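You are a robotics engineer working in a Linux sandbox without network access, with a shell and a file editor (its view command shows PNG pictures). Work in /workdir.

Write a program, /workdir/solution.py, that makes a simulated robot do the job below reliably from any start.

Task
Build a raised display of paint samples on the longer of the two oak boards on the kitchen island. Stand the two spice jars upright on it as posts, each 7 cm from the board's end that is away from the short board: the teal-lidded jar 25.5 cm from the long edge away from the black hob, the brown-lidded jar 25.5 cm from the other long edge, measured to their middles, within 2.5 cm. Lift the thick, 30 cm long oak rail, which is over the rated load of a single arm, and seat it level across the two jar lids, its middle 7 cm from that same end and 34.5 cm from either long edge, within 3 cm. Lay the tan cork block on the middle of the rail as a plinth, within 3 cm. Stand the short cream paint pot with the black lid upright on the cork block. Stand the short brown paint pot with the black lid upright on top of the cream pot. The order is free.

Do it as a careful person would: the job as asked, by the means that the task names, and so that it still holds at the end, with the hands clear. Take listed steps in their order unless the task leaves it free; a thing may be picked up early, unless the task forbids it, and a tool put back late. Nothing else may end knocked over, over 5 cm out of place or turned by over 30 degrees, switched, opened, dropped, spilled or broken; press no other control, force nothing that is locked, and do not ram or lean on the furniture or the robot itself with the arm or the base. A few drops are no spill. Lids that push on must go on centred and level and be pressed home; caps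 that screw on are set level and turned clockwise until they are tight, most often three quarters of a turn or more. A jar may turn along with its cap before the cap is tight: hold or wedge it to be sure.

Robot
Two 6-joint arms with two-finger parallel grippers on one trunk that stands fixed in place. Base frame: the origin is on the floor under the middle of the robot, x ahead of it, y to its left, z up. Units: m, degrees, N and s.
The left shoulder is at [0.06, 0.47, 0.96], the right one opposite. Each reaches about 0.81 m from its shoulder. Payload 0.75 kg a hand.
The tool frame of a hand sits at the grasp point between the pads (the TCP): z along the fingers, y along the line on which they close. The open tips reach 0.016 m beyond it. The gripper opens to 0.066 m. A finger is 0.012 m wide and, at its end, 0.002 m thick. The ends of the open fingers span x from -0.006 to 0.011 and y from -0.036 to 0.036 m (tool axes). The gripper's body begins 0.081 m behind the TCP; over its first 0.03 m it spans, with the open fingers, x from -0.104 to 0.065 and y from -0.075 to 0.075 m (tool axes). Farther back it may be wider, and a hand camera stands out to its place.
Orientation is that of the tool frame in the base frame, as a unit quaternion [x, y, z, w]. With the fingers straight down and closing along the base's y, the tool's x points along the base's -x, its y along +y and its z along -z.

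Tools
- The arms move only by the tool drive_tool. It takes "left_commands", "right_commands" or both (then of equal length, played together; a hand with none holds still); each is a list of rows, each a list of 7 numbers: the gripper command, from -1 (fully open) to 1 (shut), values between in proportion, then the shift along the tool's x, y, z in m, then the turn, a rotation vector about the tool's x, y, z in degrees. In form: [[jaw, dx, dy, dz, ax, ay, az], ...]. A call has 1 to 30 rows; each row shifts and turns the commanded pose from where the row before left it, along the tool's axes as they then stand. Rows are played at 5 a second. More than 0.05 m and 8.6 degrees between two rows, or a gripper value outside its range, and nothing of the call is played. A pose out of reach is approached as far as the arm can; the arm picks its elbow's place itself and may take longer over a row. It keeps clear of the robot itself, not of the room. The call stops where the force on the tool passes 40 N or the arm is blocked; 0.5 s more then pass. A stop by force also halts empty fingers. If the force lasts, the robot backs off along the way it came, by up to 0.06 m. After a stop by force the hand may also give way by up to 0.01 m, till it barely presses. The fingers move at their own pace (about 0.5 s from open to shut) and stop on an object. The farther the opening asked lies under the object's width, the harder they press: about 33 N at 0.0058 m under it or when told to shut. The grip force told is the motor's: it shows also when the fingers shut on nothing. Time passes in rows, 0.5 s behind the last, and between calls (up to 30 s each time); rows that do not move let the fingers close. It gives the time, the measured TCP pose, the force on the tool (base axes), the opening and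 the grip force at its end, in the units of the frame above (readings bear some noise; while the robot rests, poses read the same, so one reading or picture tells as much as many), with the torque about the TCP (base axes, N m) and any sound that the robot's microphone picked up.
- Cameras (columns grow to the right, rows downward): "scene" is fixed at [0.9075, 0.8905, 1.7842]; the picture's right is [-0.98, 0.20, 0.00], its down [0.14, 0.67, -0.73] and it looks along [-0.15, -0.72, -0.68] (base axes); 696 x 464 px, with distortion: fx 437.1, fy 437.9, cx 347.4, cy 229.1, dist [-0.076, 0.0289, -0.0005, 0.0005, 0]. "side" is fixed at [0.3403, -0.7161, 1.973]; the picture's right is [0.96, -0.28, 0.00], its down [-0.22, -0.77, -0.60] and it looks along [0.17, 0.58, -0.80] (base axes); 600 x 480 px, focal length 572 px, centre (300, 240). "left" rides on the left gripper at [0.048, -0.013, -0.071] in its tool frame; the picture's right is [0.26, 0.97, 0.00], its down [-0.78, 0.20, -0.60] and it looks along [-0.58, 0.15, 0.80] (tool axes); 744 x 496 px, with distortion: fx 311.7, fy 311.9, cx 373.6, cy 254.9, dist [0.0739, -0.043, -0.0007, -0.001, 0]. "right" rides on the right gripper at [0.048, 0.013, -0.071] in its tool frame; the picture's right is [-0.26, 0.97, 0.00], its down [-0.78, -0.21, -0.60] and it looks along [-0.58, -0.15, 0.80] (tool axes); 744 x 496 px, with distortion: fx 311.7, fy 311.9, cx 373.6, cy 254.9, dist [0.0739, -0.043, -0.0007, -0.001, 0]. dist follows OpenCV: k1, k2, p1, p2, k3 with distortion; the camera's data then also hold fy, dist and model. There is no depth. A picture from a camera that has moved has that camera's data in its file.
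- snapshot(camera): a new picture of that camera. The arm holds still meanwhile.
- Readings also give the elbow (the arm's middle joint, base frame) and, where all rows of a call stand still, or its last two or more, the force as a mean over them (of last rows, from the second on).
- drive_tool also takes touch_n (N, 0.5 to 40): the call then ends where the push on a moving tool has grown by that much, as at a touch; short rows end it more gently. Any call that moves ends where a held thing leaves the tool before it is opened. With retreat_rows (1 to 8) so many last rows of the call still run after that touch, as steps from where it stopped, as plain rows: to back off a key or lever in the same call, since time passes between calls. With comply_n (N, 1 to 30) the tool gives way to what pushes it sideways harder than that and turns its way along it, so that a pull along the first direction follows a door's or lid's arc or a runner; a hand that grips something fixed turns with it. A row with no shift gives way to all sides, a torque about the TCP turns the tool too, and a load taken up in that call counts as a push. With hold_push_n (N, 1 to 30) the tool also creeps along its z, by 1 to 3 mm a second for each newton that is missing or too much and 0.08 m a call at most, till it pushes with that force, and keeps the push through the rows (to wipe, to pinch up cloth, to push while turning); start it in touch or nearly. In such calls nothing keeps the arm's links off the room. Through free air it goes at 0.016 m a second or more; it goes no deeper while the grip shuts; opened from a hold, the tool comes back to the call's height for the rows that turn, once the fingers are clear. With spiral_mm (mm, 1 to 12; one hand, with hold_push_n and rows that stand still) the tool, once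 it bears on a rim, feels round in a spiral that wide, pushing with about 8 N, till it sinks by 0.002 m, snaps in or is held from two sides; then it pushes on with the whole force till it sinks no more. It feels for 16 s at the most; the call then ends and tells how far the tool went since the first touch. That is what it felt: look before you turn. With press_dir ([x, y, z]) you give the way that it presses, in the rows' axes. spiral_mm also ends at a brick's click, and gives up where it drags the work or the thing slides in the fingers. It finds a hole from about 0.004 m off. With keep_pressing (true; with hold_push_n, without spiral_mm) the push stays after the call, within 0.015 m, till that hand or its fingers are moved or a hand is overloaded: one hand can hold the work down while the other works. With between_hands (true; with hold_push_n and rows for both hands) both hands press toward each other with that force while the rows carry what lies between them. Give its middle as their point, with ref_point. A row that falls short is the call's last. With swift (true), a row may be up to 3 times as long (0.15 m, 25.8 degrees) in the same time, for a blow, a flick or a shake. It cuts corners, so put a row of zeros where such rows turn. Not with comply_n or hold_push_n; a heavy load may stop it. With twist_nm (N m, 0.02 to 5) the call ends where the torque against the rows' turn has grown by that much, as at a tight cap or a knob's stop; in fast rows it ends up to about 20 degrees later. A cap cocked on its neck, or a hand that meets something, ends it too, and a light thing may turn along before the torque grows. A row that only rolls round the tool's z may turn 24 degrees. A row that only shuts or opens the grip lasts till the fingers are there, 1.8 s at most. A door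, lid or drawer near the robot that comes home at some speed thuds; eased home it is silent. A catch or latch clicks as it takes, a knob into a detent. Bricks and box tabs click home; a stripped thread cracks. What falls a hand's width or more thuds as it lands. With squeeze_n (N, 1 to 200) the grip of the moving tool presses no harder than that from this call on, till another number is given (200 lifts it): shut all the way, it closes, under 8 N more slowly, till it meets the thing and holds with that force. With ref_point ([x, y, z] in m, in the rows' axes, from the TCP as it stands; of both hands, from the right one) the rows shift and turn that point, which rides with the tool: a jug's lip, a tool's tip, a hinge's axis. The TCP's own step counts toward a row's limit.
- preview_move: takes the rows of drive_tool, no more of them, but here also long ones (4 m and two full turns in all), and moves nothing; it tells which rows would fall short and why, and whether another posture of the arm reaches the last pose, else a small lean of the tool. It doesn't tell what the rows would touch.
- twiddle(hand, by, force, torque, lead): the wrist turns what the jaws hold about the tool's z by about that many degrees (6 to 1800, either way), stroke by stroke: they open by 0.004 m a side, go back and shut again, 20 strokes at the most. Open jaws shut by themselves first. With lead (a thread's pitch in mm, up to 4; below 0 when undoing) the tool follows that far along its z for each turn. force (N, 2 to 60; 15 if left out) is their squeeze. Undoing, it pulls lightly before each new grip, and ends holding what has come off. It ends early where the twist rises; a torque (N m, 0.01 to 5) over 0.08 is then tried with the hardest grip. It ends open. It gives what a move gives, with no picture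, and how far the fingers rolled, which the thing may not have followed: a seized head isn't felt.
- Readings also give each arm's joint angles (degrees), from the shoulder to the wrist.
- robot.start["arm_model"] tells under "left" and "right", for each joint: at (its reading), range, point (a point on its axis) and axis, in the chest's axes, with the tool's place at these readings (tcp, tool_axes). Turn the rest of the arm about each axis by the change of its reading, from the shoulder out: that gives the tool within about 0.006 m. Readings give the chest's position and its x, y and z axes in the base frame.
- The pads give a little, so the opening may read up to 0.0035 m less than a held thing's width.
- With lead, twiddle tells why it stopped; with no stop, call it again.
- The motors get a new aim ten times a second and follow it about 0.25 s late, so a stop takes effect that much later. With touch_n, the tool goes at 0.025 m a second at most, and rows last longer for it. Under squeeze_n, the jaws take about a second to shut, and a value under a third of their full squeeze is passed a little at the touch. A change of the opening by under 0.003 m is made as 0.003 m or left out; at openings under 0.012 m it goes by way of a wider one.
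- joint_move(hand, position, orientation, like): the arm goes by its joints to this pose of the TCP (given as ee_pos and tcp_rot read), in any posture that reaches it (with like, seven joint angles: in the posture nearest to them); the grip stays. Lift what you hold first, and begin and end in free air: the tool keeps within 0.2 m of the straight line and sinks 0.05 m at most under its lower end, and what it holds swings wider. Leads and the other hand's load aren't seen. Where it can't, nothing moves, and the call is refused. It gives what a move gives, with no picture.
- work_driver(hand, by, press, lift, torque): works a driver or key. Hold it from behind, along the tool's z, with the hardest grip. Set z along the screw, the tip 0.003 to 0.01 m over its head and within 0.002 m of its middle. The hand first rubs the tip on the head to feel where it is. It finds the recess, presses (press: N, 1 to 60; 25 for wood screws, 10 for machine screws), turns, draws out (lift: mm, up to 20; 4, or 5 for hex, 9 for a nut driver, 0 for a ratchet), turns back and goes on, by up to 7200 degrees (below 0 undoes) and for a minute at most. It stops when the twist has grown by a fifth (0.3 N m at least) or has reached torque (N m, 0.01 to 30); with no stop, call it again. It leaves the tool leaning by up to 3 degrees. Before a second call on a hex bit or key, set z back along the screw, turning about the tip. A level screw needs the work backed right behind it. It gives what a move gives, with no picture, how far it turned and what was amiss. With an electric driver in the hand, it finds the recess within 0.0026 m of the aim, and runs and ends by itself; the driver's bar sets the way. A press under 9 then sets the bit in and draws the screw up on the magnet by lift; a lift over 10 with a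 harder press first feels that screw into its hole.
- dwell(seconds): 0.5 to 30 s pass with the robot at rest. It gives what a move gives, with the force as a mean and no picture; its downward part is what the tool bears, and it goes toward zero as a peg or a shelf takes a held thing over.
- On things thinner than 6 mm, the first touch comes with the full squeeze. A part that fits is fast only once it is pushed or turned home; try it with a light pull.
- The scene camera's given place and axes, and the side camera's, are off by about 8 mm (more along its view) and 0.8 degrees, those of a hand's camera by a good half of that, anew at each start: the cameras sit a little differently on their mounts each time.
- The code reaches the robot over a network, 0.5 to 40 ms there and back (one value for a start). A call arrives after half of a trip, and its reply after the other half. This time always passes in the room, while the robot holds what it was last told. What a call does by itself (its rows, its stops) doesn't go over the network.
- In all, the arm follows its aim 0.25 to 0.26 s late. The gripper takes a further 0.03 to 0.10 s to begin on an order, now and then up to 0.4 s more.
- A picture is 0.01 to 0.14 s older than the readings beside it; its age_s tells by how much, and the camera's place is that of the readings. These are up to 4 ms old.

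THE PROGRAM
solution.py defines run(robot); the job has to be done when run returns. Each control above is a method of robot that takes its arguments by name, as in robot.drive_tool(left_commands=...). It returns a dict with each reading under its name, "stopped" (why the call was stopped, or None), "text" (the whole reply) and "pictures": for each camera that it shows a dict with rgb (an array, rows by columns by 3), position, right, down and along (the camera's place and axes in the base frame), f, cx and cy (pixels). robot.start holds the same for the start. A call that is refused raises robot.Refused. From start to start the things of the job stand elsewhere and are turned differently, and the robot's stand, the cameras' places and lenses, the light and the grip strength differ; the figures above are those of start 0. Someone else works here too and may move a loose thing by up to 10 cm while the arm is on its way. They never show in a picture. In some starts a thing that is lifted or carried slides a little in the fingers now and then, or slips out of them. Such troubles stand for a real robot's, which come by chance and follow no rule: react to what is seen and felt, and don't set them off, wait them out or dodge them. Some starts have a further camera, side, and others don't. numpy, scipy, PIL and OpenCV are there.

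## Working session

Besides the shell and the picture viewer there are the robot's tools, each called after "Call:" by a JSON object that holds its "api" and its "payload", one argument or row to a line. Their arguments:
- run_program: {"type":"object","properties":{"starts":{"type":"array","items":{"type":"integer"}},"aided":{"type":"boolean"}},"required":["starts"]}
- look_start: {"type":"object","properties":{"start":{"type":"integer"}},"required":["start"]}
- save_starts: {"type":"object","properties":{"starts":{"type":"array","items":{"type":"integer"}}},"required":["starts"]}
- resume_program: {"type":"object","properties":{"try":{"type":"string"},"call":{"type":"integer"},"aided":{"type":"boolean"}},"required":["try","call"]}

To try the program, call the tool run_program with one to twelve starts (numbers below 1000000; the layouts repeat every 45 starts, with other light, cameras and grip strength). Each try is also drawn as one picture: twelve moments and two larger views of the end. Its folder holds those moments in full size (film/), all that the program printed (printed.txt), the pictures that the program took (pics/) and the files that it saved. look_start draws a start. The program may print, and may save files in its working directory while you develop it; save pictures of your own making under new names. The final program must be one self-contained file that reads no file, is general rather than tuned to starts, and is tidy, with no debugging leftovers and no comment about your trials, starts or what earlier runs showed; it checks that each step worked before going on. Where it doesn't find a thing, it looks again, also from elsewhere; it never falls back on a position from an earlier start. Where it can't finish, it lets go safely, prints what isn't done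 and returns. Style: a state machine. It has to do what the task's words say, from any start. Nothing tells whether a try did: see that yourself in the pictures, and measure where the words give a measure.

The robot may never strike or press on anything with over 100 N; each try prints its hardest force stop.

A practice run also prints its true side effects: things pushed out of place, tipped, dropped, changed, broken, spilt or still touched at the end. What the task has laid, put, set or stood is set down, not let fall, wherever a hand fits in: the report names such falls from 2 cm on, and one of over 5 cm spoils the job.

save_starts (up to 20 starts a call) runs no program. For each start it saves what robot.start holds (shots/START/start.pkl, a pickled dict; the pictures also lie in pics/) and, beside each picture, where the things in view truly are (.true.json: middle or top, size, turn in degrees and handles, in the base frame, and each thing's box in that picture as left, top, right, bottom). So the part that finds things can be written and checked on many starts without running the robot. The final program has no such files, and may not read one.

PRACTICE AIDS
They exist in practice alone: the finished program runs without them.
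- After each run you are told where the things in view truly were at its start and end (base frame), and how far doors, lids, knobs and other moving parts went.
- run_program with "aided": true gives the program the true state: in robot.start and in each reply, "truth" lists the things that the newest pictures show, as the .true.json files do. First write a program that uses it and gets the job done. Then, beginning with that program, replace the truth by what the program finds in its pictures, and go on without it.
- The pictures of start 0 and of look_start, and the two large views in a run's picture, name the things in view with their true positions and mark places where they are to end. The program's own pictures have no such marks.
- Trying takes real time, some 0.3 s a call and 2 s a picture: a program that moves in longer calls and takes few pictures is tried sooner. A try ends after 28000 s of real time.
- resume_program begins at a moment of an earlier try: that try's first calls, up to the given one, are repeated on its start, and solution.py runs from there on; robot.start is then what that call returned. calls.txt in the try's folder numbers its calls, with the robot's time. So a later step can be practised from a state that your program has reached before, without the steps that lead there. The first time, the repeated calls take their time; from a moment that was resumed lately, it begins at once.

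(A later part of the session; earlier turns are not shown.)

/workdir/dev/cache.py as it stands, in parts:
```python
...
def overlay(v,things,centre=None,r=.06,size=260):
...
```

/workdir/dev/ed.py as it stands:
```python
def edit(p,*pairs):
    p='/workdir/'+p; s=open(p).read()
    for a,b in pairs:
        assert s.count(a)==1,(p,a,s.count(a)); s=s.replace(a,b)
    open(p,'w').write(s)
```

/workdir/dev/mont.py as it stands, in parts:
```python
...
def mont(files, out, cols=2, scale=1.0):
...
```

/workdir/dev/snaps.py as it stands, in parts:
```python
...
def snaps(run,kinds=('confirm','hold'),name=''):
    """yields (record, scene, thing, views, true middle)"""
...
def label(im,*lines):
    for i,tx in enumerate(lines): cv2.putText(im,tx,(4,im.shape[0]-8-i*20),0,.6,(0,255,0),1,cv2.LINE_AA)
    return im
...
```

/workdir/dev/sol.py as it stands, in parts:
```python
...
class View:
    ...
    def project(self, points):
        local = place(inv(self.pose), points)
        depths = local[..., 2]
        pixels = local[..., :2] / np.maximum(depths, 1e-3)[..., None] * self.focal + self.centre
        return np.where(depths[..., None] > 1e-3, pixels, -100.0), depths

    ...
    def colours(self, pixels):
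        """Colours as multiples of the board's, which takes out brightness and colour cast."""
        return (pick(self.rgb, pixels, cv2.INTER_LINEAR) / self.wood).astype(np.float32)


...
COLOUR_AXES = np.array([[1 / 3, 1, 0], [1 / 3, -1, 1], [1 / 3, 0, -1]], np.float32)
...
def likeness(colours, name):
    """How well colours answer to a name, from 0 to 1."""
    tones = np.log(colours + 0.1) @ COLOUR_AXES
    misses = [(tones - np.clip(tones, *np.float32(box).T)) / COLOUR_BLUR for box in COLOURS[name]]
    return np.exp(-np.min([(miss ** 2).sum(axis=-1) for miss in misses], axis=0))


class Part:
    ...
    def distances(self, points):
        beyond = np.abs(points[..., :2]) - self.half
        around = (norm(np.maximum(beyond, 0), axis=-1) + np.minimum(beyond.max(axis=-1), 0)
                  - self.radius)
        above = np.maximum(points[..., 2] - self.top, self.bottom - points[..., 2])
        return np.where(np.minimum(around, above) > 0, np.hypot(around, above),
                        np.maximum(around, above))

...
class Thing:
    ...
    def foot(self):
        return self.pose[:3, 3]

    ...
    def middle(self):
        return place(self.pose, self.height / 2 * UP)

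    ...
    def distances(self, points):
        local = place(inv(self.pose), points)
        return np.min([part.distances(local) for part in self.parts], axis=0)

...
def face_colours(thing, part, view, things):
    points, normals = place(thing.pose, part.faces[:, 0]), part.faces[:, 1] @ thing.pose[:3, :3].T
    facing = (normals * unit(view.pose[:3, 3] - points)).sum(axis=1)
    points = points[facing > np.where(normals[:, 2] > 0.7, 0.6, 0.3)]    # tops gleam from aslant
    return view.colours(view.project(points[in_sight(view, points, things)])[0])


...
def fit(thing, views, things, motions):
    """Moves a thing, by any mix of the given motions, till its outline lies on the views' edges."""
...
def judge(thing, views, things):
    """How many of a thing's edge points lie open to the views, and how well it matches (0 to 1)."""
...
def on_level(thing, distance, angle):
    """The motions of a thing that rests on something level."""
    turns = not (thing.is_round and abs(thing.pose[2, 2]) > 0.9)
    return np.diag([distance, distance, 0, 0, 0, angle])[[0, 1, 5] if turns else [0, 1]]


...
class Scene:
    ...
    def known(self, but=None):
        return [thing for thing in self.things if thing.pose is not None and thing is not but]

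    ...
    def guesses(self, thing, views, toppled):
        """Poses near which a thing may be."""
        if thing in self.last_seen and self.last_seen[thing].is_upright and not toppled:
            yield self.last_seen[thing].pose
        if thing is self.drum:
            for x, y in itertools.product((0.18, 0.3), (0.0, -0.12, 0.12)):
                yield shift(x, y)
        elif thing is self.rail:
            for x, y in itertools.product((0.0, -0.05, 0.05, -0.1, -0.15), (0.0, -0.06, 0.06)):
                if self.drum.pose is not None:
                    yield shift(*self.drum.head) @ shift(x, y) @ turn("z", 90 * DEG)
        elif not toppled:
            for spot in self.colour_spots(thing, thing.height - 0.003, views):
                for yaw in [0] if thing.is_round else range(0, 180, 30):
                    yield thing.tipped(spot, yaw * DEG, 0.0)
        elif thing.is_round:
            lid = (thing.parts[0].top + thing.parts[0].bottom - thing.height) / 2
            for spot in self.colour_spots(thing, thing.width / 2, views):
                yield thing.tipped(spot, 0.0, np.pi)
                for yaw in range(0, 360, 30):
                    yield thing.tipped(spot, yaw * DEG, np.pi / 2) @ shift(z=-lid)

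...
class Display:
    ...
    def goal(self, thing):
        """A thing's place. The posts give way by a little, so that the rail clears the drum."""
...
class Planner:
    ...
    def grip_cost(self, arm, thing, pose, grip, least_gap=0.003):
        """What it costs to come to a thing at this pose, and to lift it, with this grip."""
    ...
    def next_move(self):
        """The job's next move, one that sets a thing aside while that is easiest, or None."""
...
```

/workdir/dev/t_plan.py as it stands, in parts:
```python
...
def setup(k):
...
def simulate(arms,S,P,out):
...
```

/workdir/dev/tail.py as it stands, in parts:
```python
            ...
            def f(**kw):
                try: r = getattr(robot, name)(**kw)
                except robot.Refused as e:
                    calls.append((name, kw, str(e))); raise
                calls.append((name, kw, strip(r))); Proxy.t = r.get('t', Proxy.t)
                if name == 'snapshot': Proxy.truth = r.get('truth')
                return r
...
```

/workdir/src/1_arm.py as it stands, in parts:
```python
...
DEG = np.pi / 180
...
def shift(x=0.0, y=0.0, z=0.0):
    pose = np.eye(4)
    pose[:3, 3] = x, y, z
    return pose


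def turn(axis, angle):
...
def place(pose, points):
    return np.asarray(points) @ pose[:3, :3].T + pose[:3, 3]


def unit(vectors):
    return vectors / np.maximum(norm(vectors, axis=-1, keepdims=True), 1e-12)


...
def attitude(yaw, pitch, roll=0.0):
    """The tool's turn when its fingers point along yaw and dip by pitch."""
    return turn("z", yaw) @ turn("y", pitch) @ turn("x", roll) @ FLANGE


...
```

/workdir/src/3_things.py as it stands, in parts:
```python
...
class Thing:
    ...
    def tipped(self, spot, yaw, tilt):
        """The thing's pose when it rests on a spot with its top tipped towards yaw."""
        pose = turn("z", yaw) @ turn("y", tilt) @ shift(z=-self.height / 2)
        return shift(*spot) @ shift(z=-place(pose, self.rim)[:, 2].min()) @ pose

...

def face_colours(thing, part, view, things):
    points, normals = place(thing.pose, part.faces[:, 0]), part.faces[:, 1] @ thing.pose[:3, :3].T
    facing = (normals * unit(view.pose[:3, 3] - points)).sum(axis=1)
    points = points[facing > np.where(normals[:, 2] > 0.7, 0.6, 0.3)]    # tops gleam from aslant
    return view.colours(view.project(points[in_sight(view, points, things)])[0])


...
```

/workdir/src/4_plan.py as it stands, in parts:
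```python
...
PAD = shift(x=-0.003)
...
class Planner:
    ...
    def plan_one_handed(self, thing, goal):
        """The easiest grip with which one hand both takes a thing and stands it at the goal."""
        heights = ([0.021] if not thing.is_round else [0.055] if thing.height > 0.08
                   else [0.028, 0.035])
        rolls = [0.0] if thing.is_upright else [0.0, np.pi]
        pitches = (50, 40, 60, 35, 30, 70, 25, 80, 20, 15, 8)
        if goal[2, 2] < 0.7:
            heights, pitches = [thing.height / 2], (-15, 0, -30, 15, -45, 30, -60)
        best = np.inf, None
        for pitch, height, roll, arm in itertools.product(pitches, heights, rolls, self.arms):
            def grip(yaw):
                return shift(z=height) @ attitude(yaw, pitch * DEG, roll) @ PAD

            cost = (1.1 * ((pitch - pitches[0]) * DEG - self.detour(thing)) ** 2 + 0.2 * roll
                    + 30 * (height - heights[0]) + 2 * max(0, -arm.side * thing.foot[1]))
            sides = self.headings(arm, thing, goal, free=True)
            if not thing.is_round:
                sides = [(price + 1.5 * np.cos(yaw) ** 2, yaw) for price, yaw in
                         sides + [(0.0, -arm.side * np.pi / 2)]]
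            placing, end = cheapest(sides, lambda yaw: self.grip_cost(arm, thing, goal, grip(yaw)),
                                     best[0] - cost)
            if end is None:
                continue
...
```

```bash
cd /workdir; cat dev/t_moved.py dev/t_top.py dev/hook.py dev/tail.py dev/build.sh dev/brief.sh; cat dev/t_plan.py
```

```text
from t_plan import *
rng=np.random.default_rng(int(sys.argv[1])); topple=len(sys.argv)>3; bad=0
for n in range(int(sys.argv[2])):
    k=int(rng.integers(45)); arms,S,P,b=setup(k); D=P.display; order=list(D.tolerances); i=int(rng.choice([0,1,4,4,5,5]) if topple else rng.integers(6)); t=order[i]
    if S.cream_pot.foot[0]<.13 and S.cream_pot.foot[1]<.18: S.cream_pot.pose=shift(.2,.23)
    for o in order[:i]: o.pose=D.goal(o)@turn('z',np.pi/2*(o is S.cork))
    p=t.pose
    while True:
        a=rng.uniform(0,7); d=rng.uniform(.04,.1); t.pose=shift(d*np.cos(a),d*np.sin(a))@p@turn('z',rng.normal()*.1)
        if topple: t.pose=t.tipped(t.foot,rng.uniform(0,7),np.pi/2 if i<4 or rng.random()<.8 else np.pi)
        rim=place(t.pose,t.rim)
        if t is S.rail and d<.07: break
        if t is not S.rail and min(o.distances(rim).min() for o in S.known(t))>.01 and rim[:,0].min()>-.005 and abs(rim[:,1]).max()<.35: break
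    out=[]; m=t.middle; yaw=bearing(t.pose[:,2 if topple else 0])/DEG; t0=time.process_time()
    try: simulate(arms,S,P,out)
    except Trouble as e: out.append('TROUBLE %s'%e)
    if 'TROUBLE' in out[-1] or 'PARK' in ''.join(out) or float(out[0].split()[1])>4 or topple: print(k,b[:2],t.name,m[:2],'yaw %.0f z%.0f %.0fs'%(yaw,m[2]*1000,time.process_time()-t0),*[o for j,o in enumerate(out) if j==0 or 'PARK' in o or 'TROUBLE' in o],flush=True)
from snaps import *
run,name,i=sys.argv[1],sys.argv[2],int(sys.argv[3])
s,S,t,V,mid=next(itertools.islice(snaps('../runs/'+run,('search',),name),i,None)); t.pose=None
print([x for x in s['truth'] if x['name'].startswith(('spice','lid','cream'))])
print(np.array(S.colour_spots(t,t.width/2,V))*1000)
res=[]
for g in list(S.guesses(t,V,True)):
    t.pose=g; fit(t,V,S.things,on_level(t,max(.015,.4*t.width),18*DEG)); res.append((judge(t,V,S.things)[1],t.pose))
res.sort(key=first,reverse=True)
for m,t.pose in res[:3][::-1]: print('%.2f'%m,t.middle*1000,t.pose[:3,2])
ims=[]
for v in V[:6]:
    cs=[face_colours(t,p,v,S.things) for p in t.parts]
    ims.append(label(overlay(v,[t]),'%d %.2f'%judge(t,[v],S.things),*['%.2f %.2f %.2f'%tuple(np.median(np.log(c+.1)@COLOUR_AXES,0))+' n%d %.2f'%(len(c),likeness(c,p.colour).mean()) for c,p in zip(cs,t.parts) if len(c)]))
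mont(ims,'../view/a.png',3,.7)


def install_debug():
    import functools
    G = globals()
    def mm(v): return (np.asarray(v) * 1000).round(1)
    def tilt(p): return round(np.arccos(np.clip(p[2, 2], -1, 1)) / DEG, 1)
    def truth_of(thing):
        tr = PROXY.truth; s = PROXY.start.get('truth')
        if not tr or not s or thing.pose is None: return ''
        b = np.array([t for t in s if t['name'] == 'long oak board'][0]['top']) - [.5353, .0124, 0]
        key = {'tea': 'spice', 'rai': 'oak pl', 'cor': 'cork', 'cre': 'cream', 'cab': 'white'}.get(thing.name[:3]) or ('spice' if 'jar' in thing.name else 'brown')
        c = [(norm(t['centre'] - b - thing.middle), t) for t in tr if t['name'].startswith(key)]
        if not c: return 'not in truth'
        t = min(c, key=lambda x: x[0])[1]
        return 'err %s truetilt %s' % (mm(thing.middle - (t['centre'] - b)), t.get('tilt'))
    def show(thing): return '%s lost' % thing.name if thing.pose is None else '%s %s yaw %.0f tilt %s %s' % (thing.name, mm(thing.foot), bearing(thing.pose[:, 0]) / DEG, tilt(thing.pose), truth_of(thing))
    def wrap(cls, name, before=None, after=None):
        f = getattr(cls, name)
        @functools.wraps(f)
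        def g(self, *a, **k):
            if before: before(self, *a, **k)
            r = f(self, *a, **k)
            if after: after(self, r, *a, **k)
            return r
        setattr(cls, name, g)
    last = {}
    j0 = G['judge']
    def judge_(thing, views, things):
        r = j0(thing, views, things); last[thing] = (r[0], round(float(r[1]), 2))
        if 'ON_JUDGE' in G: ON_JUDGE(thing, views, things, r)
        return r
    G['judge'] = judge_
    for n in 'calibrate choose find approach grasp lift carry set_down withdraw inspect finish recover give_up'.split():
        wrap(Job, n, before=lambda self, n=n: dbg('STATE', n))
    wrap(Scene, 'search', after=lambda self, r, t, *a, **k: dbg('  search', k, show(t), last.get(t)))
    wrap(Scene, 'confirm', after=lambda self, r, t, *a, **k: dbg('  confirm', r, show(t), last.get(t)))
    wrap(Scene, 'lose', before=lambda self, t: t.pose is not None and dbg('  LOSE', show(t), last.get(t)))
    wrap(Job, 'has_slid', before=lambda self: setattr(self, '_g', dict(self.move.grips)), after=lambda self, r: dbg('  hold', 'SLID' if r else 'ok', show(self.move.thing), last.get('held'), 'gap', [a.gap for a in self.move.grips], 'dgrip', *[mm((g - self._g[a])[:3, 3]) for a, g in self.move.grips.items()]))
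    wrap(Body, 'glide', after=lambda self, r, t, *a, **k: dbg('    glide', *[mm((x.tool() - p)[:3, 3]) for x, p in t.items()]))
    wrap(Body, 'settle', after=lambda self, r, t, tol=0, n=8: n and dbg('    settle', *[mm((x.tool() - p)[:3, 3]) for x, p in t.items()]))
    wrap(Body, 'grip', after=lambda self, r, arms, *a, **k: dbg('    grip', [x.gap for x in arms]))
    def desc(self, m, *a):
        dbg('  MOVE', m.thing.name, mm(m.goal[:3, 3]), *['%s p%.0f y%.0f>%.0f' % (x.name, np.arcsin(-(m.goal @ g)[2, 2]) / DEG, bearing((m.thing.pose @ g)[:, 2]) / DEG, bearing((m.goal @ g)[:, 2]) / DEG) for x, g in m.grips.items()])
    wrap(Planner, 'next_move', after=lambda self, m: m and desc(self, m))
    wrap(Scene, 'refit_held', after=lambda self, r, t, views, *a: last.update(held=np.round(j0(t, views, self.things), 2).tolist()))
    import pickle
    snaps = open('snaps.pkl', 'wb')
    def snap(kind, thing, views, things, before):
        pickle.dump(dict(kind=kind, thing=thing.name, before=before, poses=[t.pose for t in things], truth=PROXY.truth, start_truth=PROXY.start.get('truth'),
                         views=[dict(n=v.n, arm=v.arm.name, gap=v.gap, wood=v.wood, cal=(v.arm.base, v.arm.offsets, v.arm.mount)) for v in views]), snaps); snaps.flush()
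    count = itertools.count(); was = {}
    wrap(View, '__init__', before=lambda self, *a: setattr(self, 'n', next(count)))
    wrap(Scene, 'confirm', before=lambda self, t, *a, **k: was.update(p=t.pose), after=lambda self, r, t, views, *a, **k: snap('confirm', t, views, self.things, was['p']))
    wrap(Scene, 'search', after=lambda self, r, t, views, *a, **k: snap('search', t, views, self.things, None))
    wrap(Scene, 'refit_held', before=lambda self, t, *a, **k: was.update(p=t.pose), after=lambda self, r, t, views, *a, **k: snap('hold', t, views, self.things, was['p']))


# ---- development recorder
_run = run
def run(robot):
    import pickle, sys, io, traceback, time, builtins
    calls = []; out = open('log.txt', 'w'); real = builtins.print
    def strip(r):
        r = dict(r); r['pictures'] = {c: {k: v for k, v in p.items() if k != 'rgb'} for c, p in r.get('pictures', {}).items()}; return r
    class Proxy:
        Refused = robot.Refused; start = robot.start; t = 0.0; truth = robot.start.get('truth')
        def __getattr__(self, name):
            def f(**kw):
                try: r = getattr(robot, name)(**kw)
                except robot.Refused as e:
                    calls.append((name, kw, str(e))); raise
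                calls.append((name, kw, strip(r))); Proxy.t = r.get('t', Proxy.t)
                if name == 'snapshot': Proxy.truth = r.get('truth')
                return r
            return f
    def dbg(*a): real('[%d %.0fs]' % (len(calls), Proxy.t), *a, file=out); out.flush()
    def both(*a): dbg('PRINT', *a); real(*a)
    globals().update(dbg=dbg, print=both, PROXY=Proxy)
    np.set_printoptions(precision=4, suppress=True, linewidth=200)
    try:
        if 'install_debug' in globals(): install_debug()
        _run(Proxy())
    except Exception:
        both(traceback.format_exc()[-1500:])
    pickle.dump(dict(start=strip(robot.start), calls=calls), open('log.pkl', 'wb')); out.close()
#!/bin/bash
cd /workdir; cat src/[1-9]_*.py "$@" > solution.py; cat src/[1-9]_*.py > dev/sol.py; python3 -m py_compile solution.py && wc -l solution.py
#!/bin/bash
# brief.sh RUNDIR... : only the unusual events
for r in "$@"; do echo "== $r"; grep -E "PRINT|SLID|LOSE|lost|STATE (find|give_up)|Error|File" $r/log.txt | cut -c1-${W:-190} | head -${N:-14}; done
from cache import *
import json
def setup(k):
    st=pickle.load(open('/workdir/shots/%d/start.pkl'%k,'rb')); tr={}
    for f in glob.glob('/workdir/shots/%d/pics/*.true.json'%k):
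        j=json.load(open(f)); j=j if isinstance(j,list) else j.get('things') or list(j.values())[0]
        for t in j: tr[t['name'],round(t.get('centre',[0,0])[1],2)]=t
    tr=list(tr.values()); b=np.array([t for t in tr if t['name']=='long oak board'][0]['top'])-[.539,.01,0]
    T=truth_poses(tr); arms=[Arm(h,st) for h in ('left','right')]; S=Scene(); F=shift(-.0037,.0024)
    for a in arms: a.base=F@shift(*-b)@a.base; a.q=HOME
    for t,n in zip(S.things,SHORT): t.pose=F@T[n]
    return arms,S,Planner(arms,Display(S)),b
def desc(m):
    o=[]
    for a,g in m.grips.items():
        p,q=m.thing.pose@g,m.goal@g
        o.append('%s p%.0f y%.0f e%.0f'%(a.name[0],np.arcsin(-q[2,2])/DEG,bearing(q[:,2])/DEG,min(a.solve(p)[2],a.solve(shift(z=LIFT)@q)[2])/DEG))
    return ' '.join(o)
def simulate(arms,S,P,out):
    for i in range(12):
        if not P.display.unfinished(): break
        m=P.next_move()
        if m is None: raise Trouble('no way: '+P.display.unfinished()[0].name)
        c=sum(P.grip_cost(a,m.thing,p,g) for a,g in m.grips.items() for p in (m.thing.pose,m.goal)); d=desc(m); n=[]
        for a in arms:
            if a not in m.grips and a.q is not HOME: P.route(a,HOME); a.q=HOME
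        for a,p in m.tools(m.thing.pose,STANDOFF).items(): n.append(len(P.route(a,a.solve(p))))
        if len(m.grips)==1:
            a.q=a.solve(m.tools(shift(z=LIFT)@m.thing.pose)[a]); n.append(len(P.route(a,a.solve(m.tools(shift(z=LIFT)@m.goal)[a]),m)))
        m.thing.pose=m.goal
        for a,p in m.tools(m.goal,STANDOFF).items(): a.q=a.solve(p)
        out.append('%s%s %.1f %s %s|'%(m.thing.name[:4],' PARK' if m.thing in P.display.unfinished() else '',c,d,''.join(map(str,n))))
if __name__=='__main__':
  for k in map(int,sys.argv[1:]):
    arms,S,P,b=setup(k); t0=time.process_time(); out=[]; cp=S.cream_pot.foot[:2]
    try: simulate(arms,S,P,out)
    except Trouble as e: out.append('TROUBLE %s'%e)
    print(k,b[:2],cp,'%.0fs'%(time.process_time()-t0),*out,flush=True)
```

```bash
cd /workdir; cp -r src keep/src_019; grep -n -E "search|STATE|PRINT" runs/019_start100/log.txt | tail -70 | cut -c1-170 | head -50
```

```text
156:[226 316s] STATE carry
158:[233 332s] STATE set_down
165:[241 342s] STATE withdraw
169:[245 350s] STATE choose
171:[245 350s] STATE approach
173:[249 359s] STATE grasp
182:[260 371s] STATE lift
186:[264 375s] STATE lift
187:[264 375s] STATE carry
188:[265 378s] PRINT Trouble in carry: stopped in row 7 (right hand): the held thing left the tool; the commanded pose is now the measured one
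189:[265 378s] STATE recover
191:[266 379s] STATE withdraw
194:[269 386s] STATE choose
195:[269 386s] STATE find
196:[279 407s]   search {'strictness': 1.4} brown pot lost (257, 0.07)
197:[279 407s]   search {'strictness': 1.4} brown pot lost (201, 0.15)
198:[289 434s]   search {'strictness': 1.4} brown pot lost (540, 0.06)
199:[289 434s]   search {'strictness': 1.4} brown pot lost (346, 0.16)
200:[298 456s]   search {'strictness': 1.4} brown pot lost (78, 0.16)
201:[298 456s]   search {'strictness': 1.4} brown pot lost (64, 0.19)
202:[306 480s]   search {'strictness': 1.4} brown pot lost (495, 0.08)
203:[306 480s]   search {'strictness': 1.4} brown pot lost (64, 0.19)
204:[306 480s]   search {'strictness': 1.4} brown pot lost (495, 0.08)
205:[306 480s]   search {'strictness': 1.4} brown pot lost (64, 0.19)
206:[318 522s]   search {'strictness': 1.4} brown pot lost (495, 0.08)
207:[318 522s]   search {'strictness': 1.4} brown pot lost (64, 0.19)
208:[328 552s]   search {'strictness': 1.4} brown pot lost (495, 0.08)
209:[328 552s]   search {'strictness': 1.4} brown pot lost (64, 0.19)
210:[328 552s]   search {} brown pot lost (495, 0.08)
211:[328 552s] PRINT Trouble in find: the brown pot is nowhere to be seen
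212:[328 552s] STATE recover
213:[329 562s] STATE choose
214:[329 562s] STATE find
215:[340 588s]   search {'strictness': 1.4} brown pot lost (167, 0.2)
216:[340 588s]   search {'strictness': 1.4} brown pot lost (175, 0.19)
217:[350 613s]   search {'strictness': 1.4} brown pot lost (539, 0.06)
218:[350 613s]   search {'strictness': 1.4} brown pot lost (352, 0.16)
219:[359 636s]   search {'strictness': 1.4} brown pot lost (497, 0.09)
220:[359 636s]   search {'strictness': 1.4} brown pot lost (352, 0.16)
221:[367 661s]   search {'strictness': 1.4} brown pot lost (497, 0.09)
222:[367 661s]   search {'strictness': 1.4} brown pot lost (85, 0.03)
223:[367 661s]   search {'strictness': 1.4} brown pot lost (497, 0.09)
224:[367 661s]   search {'strictness': 1.4} brown pot lost (85, 0.03)
225:[379 703s]   search {'strictness': 1.4} brown pot lost (497, 0.09)
226:[379 703s]   search {'strictness': 1.4} brown pot lost (85, 0.03)
227:[389 733s]   search {'strictness': 1.4} brown pot lost (497, 0.09)
228:[389 733s]   search {'strictness': 1.4} brown pot lost (85, 0.03)
229:[389 733s]   search {} brown pot lost (497, 0.09)
230:[389 733s] PRINT Trouble in find: the brown pot is nowhere to be seen
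231:[389 733s] STATE recover
```

```bash
cd /workdir/dev; cat snaps.py; OMP_NUM_THREADS=1 python3 t_top.py 019_start100 "brown pot" 4
```

```text
from cache import *
KEY={'tea':'spice','rai':'oak pl','cor':'cork','cre':'cream','cab':'white'}
def snaps(run,kinds=('confirm','hold'),name=''):
    """yields (record, scene, thing, views, true middle)"""
    L=load(run); shots=[(kw['camera'],r) for n,kw,r in L['calls'] if n=='snapshot']; f=open(run+'/snaps.pkl','rb'); arms={h:Arm(h,L['start']) for h in ('left','right')}
    while True:
        try: s=pickle.load(f)
        except EOFError: return
        if s['kind'] not in kinds or name not in s['thing']: continue
        S=Scene(); V=[]
        for t,p in zip(S.things,s['poses']): t.pose=p
        for d in s['views']:
            a=arms[d['arm']]; a.base,a.offsets,a.mount=d['cal']; a.gap=d['gap']; v=View(a,picture(shots[d['n']][1],a.name)); v.wood=measure_wood(v,S.things,d['wood']); v.file=shots[d['n']][1]['file']; V.append(v)
        t=[t for t in S.things if t.name==s['thing']][0]; s['after']=t.pose; mid=None
        if t.pose is None: t.pose=s['before']
        if s['truth'] and t.pose is not None:
            b=np.array([x for x in s['start_truth'] if x['name']=='long oak board'][0]['top'])-[.5353,.0124,0]; key=KEY.get(t.name[:3]) or ('spice' if 'jar' in t.name else 'brown')
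            c=[np.array(x['centre'])-b for x in s['truth'] if x['name'].startswith(key)]
            if c: mid=min(c,key=lambda p:norm(p-t.middle))+(.0015*UP if 'jar' in t.name else 0)
        yield s,S,t,V,mid
def label(im,*lines):
    for i,tx in enumerate(lines): cv2.putText(im,tx,(4,im.shape[0]-8-i*20),0,.6,(0,255,0),1,cv2.LINE_AA)
    return im
if __name__=='__main__':
    ims=[]
    for s,S,t,V,mid in snaps(sys.argv[1],name=sys.argv[2] if len(sys.argv)>2 else ''):
        for v in V[:2]:
            cs=[np.log(face_colours(t,p,v,S.things)+.1)@COLOUR_AXES for p in t.parts]
            ims.append(label(overlay(v,S.things)[:380,110:640].copy(),'%s %s %d %.2f'%(os.path.basename(v.file)[:-4],s['kind'],*judge(t,[v],S.things)),'wood %s'%v.wood.round(),*['%.2f %.2f %.2f'%tuple(np.median(c,0)) for c in cs if len(c)]))
    k=int(sys.argv[3]) if len(sys.argv)>3 else 0
    print(len(ims)); mont(ims[k:k+int(sys.argv[4]) if len(sys.argv)>4 else k+12],'../view/a.png',4,.75)
[{'name': 'spice jar', 'centre': [0.412, 0.128, 0.954], 'size': [0.043, 0.043, 0.1], 'yaw': 178.0, 'tilt': 0, 'foot_top_z': [0.904, 1.004]}, {'name': 'spice jar', 'centre': [0.412, -0.055, 0.954], 'size': [0.043, 0.043, 0.1], 'yaw': 170.0, 'tilt': 0, 'foot_top_z': [0.904, 1.004]}, {'name': 'cream touch-up paint pot', 'centre': [0.412, 0.037, 1.099], 'size': [0.042, 0.042, 0.048], 'yaw': -118.0, 'tilt': 0, 'foot_top_z': [1.075, 1.123]}, {'name': 'lid', 'centre': [0.412, -0.055, 0.998], 'size': [0.039, 0.039, 0.018], 'yaw': 170.0, 'tilt': 0, 'foot_top_z': [0.989, 1.007]}, {'name': 'lid', 'centre': [0.412, 0.128, 0.998], 'size': [0.039, 0.039, 0.018], 'yaw': 178.0, 'tilt': 0, 'foot_top_z': [0.989, 1.007]}]
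[[ 165.  -75.    0.]
 [  50. -310.    0.]
 [ 155.  -85.    0.]
 [   0. -100.    0.]]
0.51 [179.21 -48.41  20.25] [ 0.01 -1.    0.  ]
0.52 [181.84 -58.92  20.25] [-0.67 -0.75  0.  ]
0.54 [185.43 -62.58  20.25] [-0.73 -0.68  0.  ]
```

View /workdir/view/a.png

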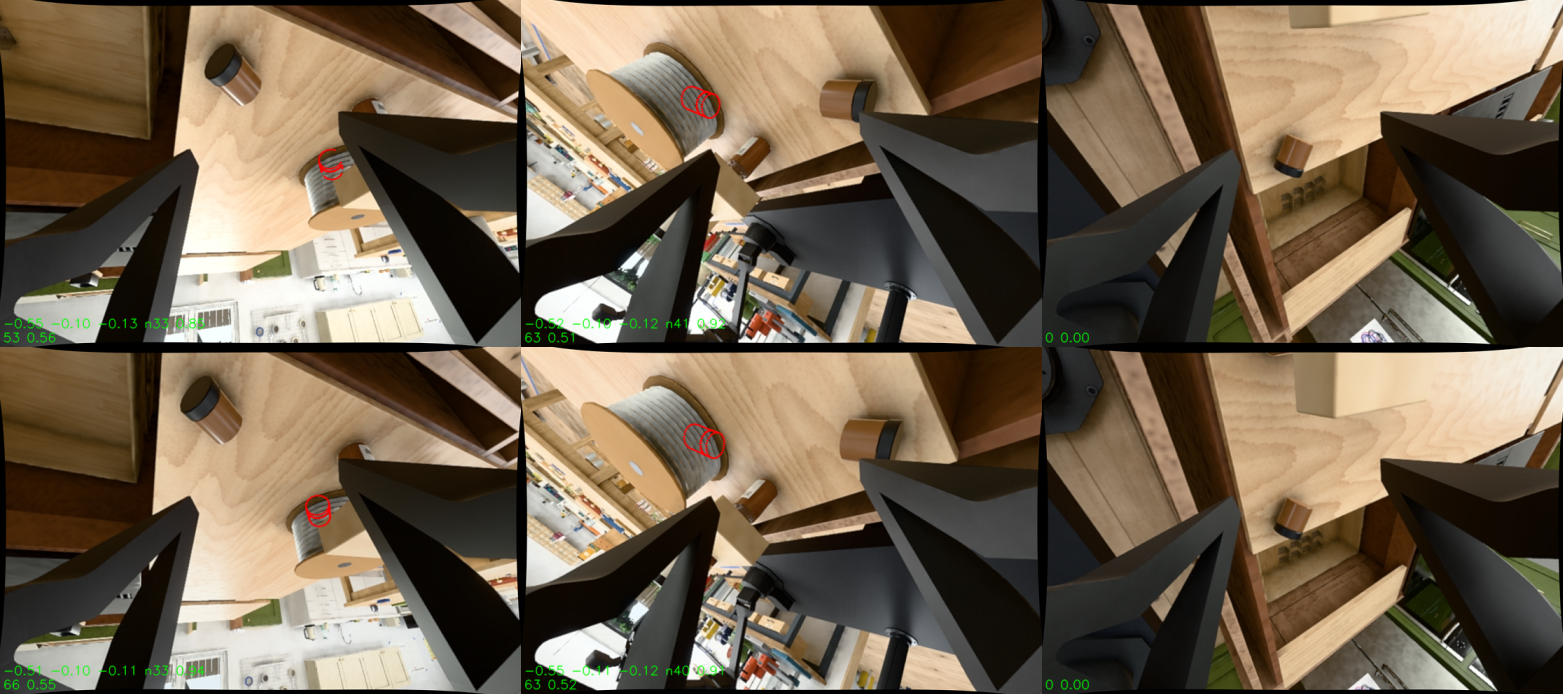

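```bash
cd /workdir/dev; cat > t_top2.py <<'E'
from snaps import *
run,name,i=sys.argv[1],sys.argv[2],int(sys.argv[3]); xy=np.array([float(sys.argv[4]),float(sys.argv[5])])/1000
s,S,t,V,mid=next(itertools.islice(snaps('../runs/'+run,('search',),name),i,None)); t.pose=None
res=[]
for g in list(S.guesses(t,V,True)):
    t.pose=g
    if norm(t.middle[:2]-xy)>.05: continue
    fit(t,V,S.things,on_level(t,max(.015,.4*t.width),18*DEG)); res.append((judge(t,V,S.things)[1],t.pose))
res.sort(key=first,reverse=True)
for m,t.pose in res[:5][::-1]: print('%.2f'%m,t.middle*1000,t.pose[:3,2])
ims=[]
for v in V[:3]:
    cs=[face_colours(t,p,v,S.things) for p in t.parts]
    ims.append(label(overlay(v,[t]),'%d %.2f'%judge(t,[v],S.things),'wood %s'%v.wood.round(),*['%.2f %.2f %.2f'%tuple(np.median(np.log(c+.1)@COLOUR_AXES,0))+' n%d %.2f'%(len(c),likeness(c,p.colour).mean()) for c,p in zip(cs,t.parts) if len(c)]))
    print(judge(t,[v],S.things),v.wood.round(),*['%.2f %.2f %.2f'%tuple(np.median(np.log(c+.1)@COLOUR_AXES,0))+' n%d %.2f'%(len(c),likeness(c,p.colour).mean()) for c,p in zip(cs,t.parts) if len(c)])
mont(ims,'../view/a.png',3,.75)
E
OMP_NUM_THREADS=1 python3 t_top2.py 019_start100 "brown pot" 2 60 -294
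```

```text
0.09 [  56.09 -303.86   24.  ] [ 0.  0. -1.]
0.10 [  41.5  -323.17   20.25] [0.54 0.84 0.  ]
0.32 [  62.14 -294.49   20.25] [-0.4  -0.92  0.  ]
0.40 [  60.85 -293.87   20.25] [-0.54 -0.84  0.  ]
0.41 [  60.76 -293.88   20.25] [-0.57 -0.82  0.  ]
(102, np.float64(0.35206109125239843)) [210. 174. 134.] -1.42 0.12 0.51 n42 1.00 -0.39 0.12 0.09 n10 0.30
(69, np.float64(0.42700373878428766)) [206. 172. 134.] -1.02 -0.03 0.02 n7 0.97 -0.41 0.13 0.14 n11 0.38
(88, np.float64(0.6697251210871792)) [209. 174. 135.] -1.27 -0.10 -0.19 n11 1.00 -0.62 0.19 0.31 n11 0.69
```

View /workdir/view/a.png

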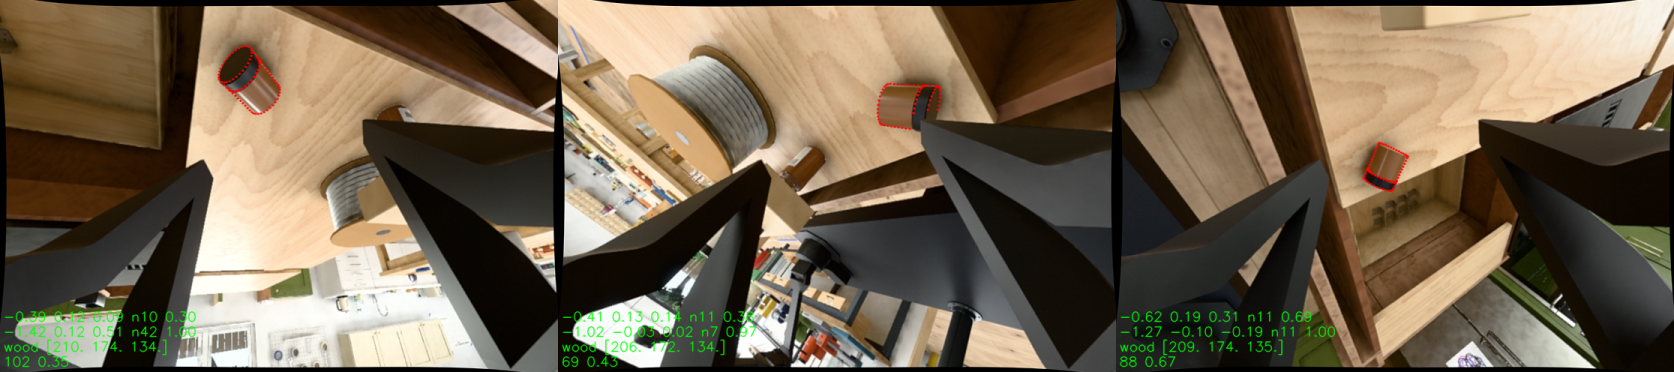

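```bash
cd /workdir/dev; cat >> t_top2.py <<'E'
if len(sys.argv)>6:
  p=t.parts[1]
  for v in V[:3]:
    pts,nr=place(t.pose,p.faces[:,0]),p.faces[:,1]@t.pose[:3,:3].T; f=(nr*unit(v.pose[:3,3]-pts)).sum(1); k=f>.3
    c=v.colours(v.project(pts[k])[0])
    for a,b,cc in zip(nr[k,2],f[k],c): print('nz %.2f f %.2f'%(a,b),(np.log(cc+.1)@COLOUR_AXES).round(2),'%.2f'%likeness(cc,p.colour))
    print()
E
OMP_NUM_THREADS=1 python3 t_top2.py 019_start100 "brown pot" 2 60 -294 v | tail -45; cat t_cols.py | head -30; cat t_pot.py | head -20
```

```text
nz 0.00 f 0.47 [-0.79 -0.17 -0.22] 0.00
nz 0.63 f 0.73 [-0.21  0.04 -0.06] 0.00
nz 0.00 f 0.46 [-0.86 -0.14 -0.22] 0.00
nz 0.47 f 0.63 [-0.64  0.21  0.29] 1.00
nz 0.00 f 0.46 [-0.89 -0.14 -0.22] 0.00
nz 0.29 f 0.50 [-0.78  0.23  0.51] 1.00
nz 0.00 f 0.46 [-0.91 -0.15 -0.19] 0.00
nz 0.10 f 0.35 [-0.72  0.21  0.41] 1.00
nz 0.00 f 0.46 [-0.98 -0.12 -0.2 ] 0.00
nz 0.00 f 0.45 [-1.07 -0.11 -0.17] 0.00
nz 0.00 f 0.45 [-1.12 -0.13 -0.19] 0.00
nz 0.00 f 0.45 [-1.14 -0.12 -0.18] 0.00
nz 0.00 f 0.44 [-1.1  -0.09 -0.19] 0.00
nz 0.00 f 0.44 [-1.57 -0.02 -0.01] 0.00
nz 0.00 f 0.44 [-1.47  0.07  0.31] 0.04
nz 0.00 f 0.43 [-1.43  0.13  0.47] 0.74
nz 0.00 f 0.43 [-1.44  0.12  0.47] 0.64

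nz -0.10 f 0.31 [-0.32  0.07  0.13] 0.00
nz 0.10 f 0.49 [-0.75  0.2   0.49] 1.00
nz 0.29 f 0.64 [-0.79  0.24  0.57] 1.00
nz 0.47 f 0.77 [-0.68  0.21  0.5 ] 1.00
nz 0.63 f 0.86 [-0.41  0.11  0.14] 0.04
nz 0.77 f 0.92 [-0.35  0.1   0.07] 0.00
nz 0.88 f 0.94 [-0.43  0.13  0.13] 0.05
nz 0.96 f 0.91 [-0.34  0.11  0.07] 0.00
nz 1.00 f 0.84 [-0.4   0.13  0.12] 0.02
nz 1.00 f 0.74 [-0.39  0.13  0.14] 0.06
nz 0.96 f 0.60 [-0.5   0.18  0.25] 1.00
nz 0.88 f 0.45 [-0.56  0.19  0.27] 1.00

nz 0.88 f 0.31 [-0.25  0.06  0.11] 0.00
nz 0.96 f 0.49 [-0.56  0.17  0.33] 1.00
nz 1.00 f 0.66 [-0.55  0.19  0.31] 1.00
nz 1.00 f 0.79 [-0.4   0.13  0.13] 0.03
nz 0.96 f 0.90 [-0.42  0.14  0.1 ] 0.00
nz 0.88 f 0.97 [-0.5   0.17  0.18] 0.48
nz 0.77 f 0.99 [-0.62  0.22  0.3 ] 1.00
nz 0.63 f 0.97 [-0.51  0.15  0.13] 0.04
nz 0.47 f 0.91 [-0.71  0.22  0.31] 1.00
nz 0.29 f 0.81 [-0.92  0.26  0.63] 1.00
nz 0.10 f 0.67 [-1.    0.27  0.71] 1.00
nz -0.10 f 0.51 [-0.99  0.26  0.66] 1.00
nz -0.29 f 0.33 [-0.83  0.18  0.43] 1.00

from snaps import *
import collections
R=collections.defaultdict(list)
for run in sys.argv[1:]:
    for s,S,t,V,mid in snaps(run):
        if mid is None or norm(mid-t.middle)>.006: continue
        for v in V:
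            for p in t.parts:
                c=face_colours(t,p,v,S.things)
                if len(c)>3 and p.colour!='any': R[p.colour].append([*np.median(np.log(c+.1)@COLOUR_AXES,0),likeness(c,p.colour).mean()])
for k,x in R.items():
    x=np.array(x); print(k,len(x),COLOURS[k]); print('   pct',*[np.percentile(x[:,i],[0,5,95,100]) for i in range(3)],'like',np.percentile(x[:,3],[0,2,10,50]))
    print('   worst',*x[np.argsort(x[:,3])[:12:3]])
from snaps import *
from multiprocessing import Pool
D=[x for r in sorted(glob.glob('../runs/014_*')) for x in snaps(r,('confirm',),'pot') if x[4] is not None and len(x[3])==1 and norm(x[4]-x[2].middle)<.008]
def ev(c):
    lb,lt,ld,bd,bb=np.array(c)/1000; M=[];E=[]
    for s,S,t,V,mid in D:
        n=Thing(t.name,Part('black',lb,lt,ld),Part(t.parts[1].colour,bb,lb,bd)); n.pose=shift(*mid[:2],t.foot[2]); th=[n if x is t else x for x in S.things]
        fit(n,V,th,np.diag([.008,.008,.003,0,0,0])[:3]); M.append(judge(n,V,th)[1]); E.append((n.foot+.024*UP-mid)@unit(mid-V[0].pose[:3,3])*1000)
    return c,np.mean(M).round(3),np.mean(E).round(1),np.std(E).round(1)
c=[37,48,41,39,0]
with Pool(2) as P:
  for it in range(2):
    for i in range(5):
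        R=P.map(ev,[c[:i]+[c[i]+d]+c[i+1:] for d in np.array((-1,-.5,0,.5,1))/(1+it)]); r=max(R,key=lambda r:r[1]-.004*abs(r[2])); c=r[0]
        if i==0 and it==0: print(R[2])
    print(np.array(c),r[1:])
```

```bash
cd /workdir; python3 - <<'E'
import sys; sys.path.insert(0,'dev')
from ed import edit
edit('src/3_things.py',('''def face_colours(thing, part, view, things):
    points, normals''','''def face_colours(thing, part, view, things):
    """A part's colours. Tops gleam from aslant, and upturned sides from anywhere: not those."""
    points, normals'''),
('''    points = points[facing > np.where(normals[:, 2] > 0.7, 0.6, 0.3)]    # tops gleam from aslant
''','''    points = points[facing > np.where(normals[:, 2] > 0.55, 1 - 0.4 * part.faces[:, 1, 2] ** 2, 0.3)]
'''))
E
bash dev/build.sh dev/hook.py dev/tail.py; cd dev;  OMP_NUM_THREADS=1 python3 t_top2.py 019_start100 "brown pot" 2 60 -294
cat > t_case.py <<'E'
from t_plan import *
k,i=int(sys.argv[1]),int(sys.argv[2]); x,y,yaw,tilt=map(float,sys.argv[3:7])
arms,S,P,b=setup(k); D=P.display; order=list(D.tolerances); t=order[i]
for o in order[:i]: o.pose=D.goal(o)@turn('z',np.pi/2*(o is S.cork))
t.pose=t.tipped([x/1000,y/1000,0],yaw*DEG,tilt*DEG); out=[]; t0=time.process_time()
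try: simulate(arms,S,P,out)
except Trouble as e: out.append('TROUBLE %s'%e)
print(b,S.cream_pot.foot,'%.0fs'%(time.process_time()-t0),*out)
E
OMP_NUM_THREADS=1 python3 t_case.py 10 5 61 -294 -125 90;  OMP_NUM_THREADS=1 python3 t_case.py 15 3 119 229 0 0; grep -E "search|MOVE" ../runs/019_start105/log.txt | cut -c1-150 | head -16
```

```text
1746 solution.py
0.11 [  64.89 -322.58   20.25] [-0.99 -0.16  0.  ]
0.15 [  41.5  -323.17   20.25] [0.54 0.84 0.  ]
0.54 [  62.14 -294.49   20.25] [-0.4  -0.92  0.  ]
0.70 [  60.85 -293.87   20.25] [-0.54 -0.84  0.  ]
0.70 [  60.76 -293.88   20.25] [-0.57 -0.82  0.  ]
(102, np.float64(0.6255161110910192)) [210. 174. 134.] -1.44 0.13 0.51 n35 1.00 -0.72 0.21 0.41 n3 1.00
(69, np.float64(0.6336102847907696)) [206. 172. 134.] -1.34 0.08 0.25 n4 0.94 -0.72 0.21 0.50 n4 0.75
(88, np.float64(0.8264316706156949)) [209. 174. 135.] -1.53 0.10 0.32 n5 1.00 -0.92 0.26 0.63 n5 1.00
[0.34 0.04 0.9 ] [0.06 0.   0.17] 1s brow 0.8 r p35 y55 e56 13|
[0.34 0.04 0.9 ] [0.2  0.29 0.  ] 3s TROUBLE no way: cork block
[58 60s]   search {} cable drum [221.8   2.    0. ] yaw 0 tilt 0.0 err [ 0.5 -0.4  0. ] truetilt 0 (3014, 0.56)
[58 60s]   search {} rail [220.9   1.5 110. ] yaw 90 tilt 0.0 err [-0.4 -0.9  0. ] truetilt 0 (1050, 0.89)
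[58 60s]   search {} teal-lidded jar [ 40.8 211.5  -1.5] yaw 0 tilt 0.0 err [-0.5 -0.9  0. ] truetilt 0 (854, 0.95)
[58 60s]   search {} brown-lidded jar [  42.1 -208.4   -1.5] yaw 0 tilt 0.0 err [ 0.8 -0.8  0. ] truetilt 0 (880, 0.91)
[58 60s]   search {} cork block [ 50.3 301.4   0. ] yaw -0 tilt 0.0 err [-1. -1. -0.] truetilt 0 (1126, 0.94)
[58 60s]   search {} cream pot [197.1 292.9  -0.8] yaw 0 tilt 0.0 err [-0.2 -0.5 -0.8] truetilt 0 (940, 0.13)
[58 60s]   search {} brown pot [  62.  -298.9   -0.8] yaw 0 tilt 0.0 err [ 0.7 -1.3 -0.8] truetilt 0 (888, 0.87)
[59 85s]   MOVE teal-lidded jar [62.8 90.   0. ] left p60 y-34>-44
[90 125s]   MOVE brown-lidded jar [ 62.8 -90.    0. ] right p60 y57>50
[122 169s]   MOVE rail [ 63.1   0.7 103. ] left p5 y-85>-85 right p5 y65>65
[168 230s]   MOVE cork block [ 65.2   1.1 143. ] left p35 y-0>-90
[186 275s]   search {'strictness': 1.4} cork block [118.1 228.9   0. ] yaw 1 tilt 0.0 err [-1.2 -0.5 -0. ] truetilt 0 (311, 0.94)
[196 299s]   search {'strictness': 1.4} cork block [118.1 228.9   0. ] yaw 1 tilt 0.0 err [-1.2 -0.5 -0. ] truetilt 0 (347, 0.93)
[206 319s]   search {'strictness': 1.4} cork block [118.8 228.7   0. ] yaw 1 tilt 0.0 err [-0.5 -0.7 -0. ] truetilt 0 (344, 0.93)
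[216 340s]   search {'strictness': 1.4} cork block [118.8 228.7   0. ] yaw 1 tilt 0.0 err [-0.5 -0.7 -0. ] truetilt 0 (343, 0.93)
[226 360s]   search {'strictness': 1.4} cork block [118.8 228.7   0. ] yaw 1 tilt 0.0 err [-0.5 -0.7 -0. ] truetilt 0 (345, 0.92)
```

```bash
cd /workdir; cd dev; cat > t_map.py <<'E'
from t_plan import *
from multiprocessing import Pool
i,k=int(sys.argv[1]),int(sys.argv[2])
def one(d):
    arms,S,P,b=setup(k); D=P.display; order=list(D.tolerances); t=order[i]
    if S.cream_pot.foot[0]<.13 and S.cream_pot.foot[1]<.18: S.cream_pot.pose=shift(.2,.23)
    for o in order[:i]: o.pose=D.goal(o)@turn('z',np.pi/2*(o is S.cork))
    if norm(d)>.101: return ' '
    t.pose=shift(*d)@t.pose; rim=place(t.pose,t.rim)
    if not(min(o.distances(rim).min() for o in S.known(t))>.004 and rim[:,0].min()>-.008 and abs(rim[:,1]).max()<.35): return '-'
    m=P.next_move()
    if m is None: return 'X'
    if m.thing is not t or norm((m.goal-D.goal(t))[:3,3])>.01: return 'P'
    c=sum(P.grip_cost(a,m.thing,p,g) for a,g in m.grips.items() for p in (m.thing.pose,m.goal))
    return str(min(9,int(c)))
g=np.arange(-.1,.101,.02)
with Pool(2) as p: R=p.map(one,[(x,y) for x in g[::-1] for y in g[::-1]],1)
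arms,S,P,b=setup(k); print(k,b,S.cream_pot.foot)
for r in np.reshape(R,(11,11)):
    if set(r)-set(' -'): print(' '.join(r))
E
export OMP_NUM_THREADS=1; time python3 t_map.py 3 15; python3 t_map.py 5 15; python3 t_map.py 4 15
```

```text
15 [0.34 0.04 0.9 ] [0.2  0.29 0.  ]
    - - - - - - 1    
  - - - - 0 0 0 1 X  
  - - - - 0 0 0 1 X  
  - - - - 0 0 0 1 X  
- - - - - 0 0 0 1 2 2
15 [0.34 0.04 0.9 ] [0.2  0.29 0.  ]
          0          
    0 0 0 0 0 - -    
  0 0 0 0 0 0 - - -  
  0 0 0 0 0 0 - - -  
  0 0 0 0 0 0 - - -  
0 0 0 0 0 0 0 - - - -
  0 0 0 0 0 0 - - -  
  0 0 0 0 0 0 - - -  
15 [0.34 0.04 0.9 ] [0.2  0.29 0.  ]
          0          
    - - 0 0 0 0 0    
  - - - 0 0 0 0 0 0  
  - - - 0 0 0 0 0 0  
  - - - 0 0 0 0 0 0  
- - - - 0 0 0 0 0 0 0
  - - - 0 0 0 0 0 0  
  - - - 0 0 0 0 0 0  
  - - - 0 0 0 0 0 0  
    - - 0 0 0 0 0    
          0          
real	0m9.326s
user	0m17.993s
sys	0m0.136s
```

```bash
cd /workdir; python3 - <<'E'
import sys; sys.path.insert(0,'dev')
from ed import edit
edit('src/4_plan.py',('''        heights = ([0.021] if not thing.is_round else [0.055] if thing.height > 0.08
                   else [0.028, 0.035])
''','''        if thing.is_round:
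            spots = [(0.0, z) for z in ([0.055] if thing.height > 0.08 else [0.028, 0.035])]
        else:
            spots = [(x, 0.021) for x in (0.0, 0.018, -0.018, 0.032, -0.032)]
'''),
('(50, 40, 60, 35, 30, 70, 25, 80, 20, 15, 8)','(50, 40, 60, 35, 30, 70, 25, 80, 20, 15, 8, 90, 100, 110)'),
('''            heights, pitches = [thing.height / 2], (''','''            spots, pitches = [(0.0, thing.height / 2)], ('''),
('''        for pitch, height, roll, arm in itertools.product(pitches, heights, rolls, self.arms):
            def grip(yaw):
                return shift(z=height) @ attitude(yaw, pitch * DEG, roll) @ PAD
''','''        for (x, z), pitch, roll, arm in itertools.product(spots, pitches, rolls, self.arms):
            def grip(yaw):
                return turn("z", yaw) @ shift(x, 0, z) @ attitude(0, pitch * DEG, roll) @ PAD
'''),
('''+ 30 * (height - heights[0]) + 2 *''','''+ 80 * abs(x) + 30 * (z - spots[0][1]) + 2 *'''))
E
bash dev/build.sh dev/hook.py dev/tail.py; cd dev; export OMP_NUM_THREADS=1; python3 t_case.py 15 3 119 229 0 0; for k in 15 2 0 31; do python3 t_map.py 3 $k; done
```

```text
1748 solution.py
[0.34 0.04 0.9 ] [0.06 0.   0.17] 6s cork PARK 5.4 l p80 y-123 e69 12| cork 1.3 l p40 y-90 e73 24| crea 0.1 l p50 y-51 e67 22| brow 0.1 r p30 y55 e63 12|
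15 [0.34 0.04 0.9 ] [0.2  0.29 0.  ]
    - - - - - - 1    
  - - - - 0 0 0 1 7  
  - - - - 0 0 0 1 2  
  - - - - 0 0 0 1 1  
- - - - - 0 0 0 1 1 1
2 [0.4  0.04 0.9 ] [0.13 0.19 0.  ]
          1          
    - - - 1 0 2 -    
  - - - - 0 0 1 - -  
  - - - - 0 0 0 - -  
  - - - - 0 0 0 1 -  
- - - - - 0 0 0 1 1 1
0 [0.34 0.04 0.9 ] [0.11 0.16 0.  ]
          0          
    - - - 0 0 - -    
  - - - - 0 0 0 1 7  
  - - - - 0 0 0 1 2  
  - - - - 0 0 0 1 1  
- - - - - 0 0 0 1 1 1
31 [0.4  0.09 0.9 ] [0.14 0.13 0.  ]
          1          
    - - - 1 1 1 1    
  - - - - 1 1 1 1 P  
  - - - - 1 1 0 1 3  
  - - - - 1 1 0 1 1  
- - - - - 1 0 0 1 1 1
```

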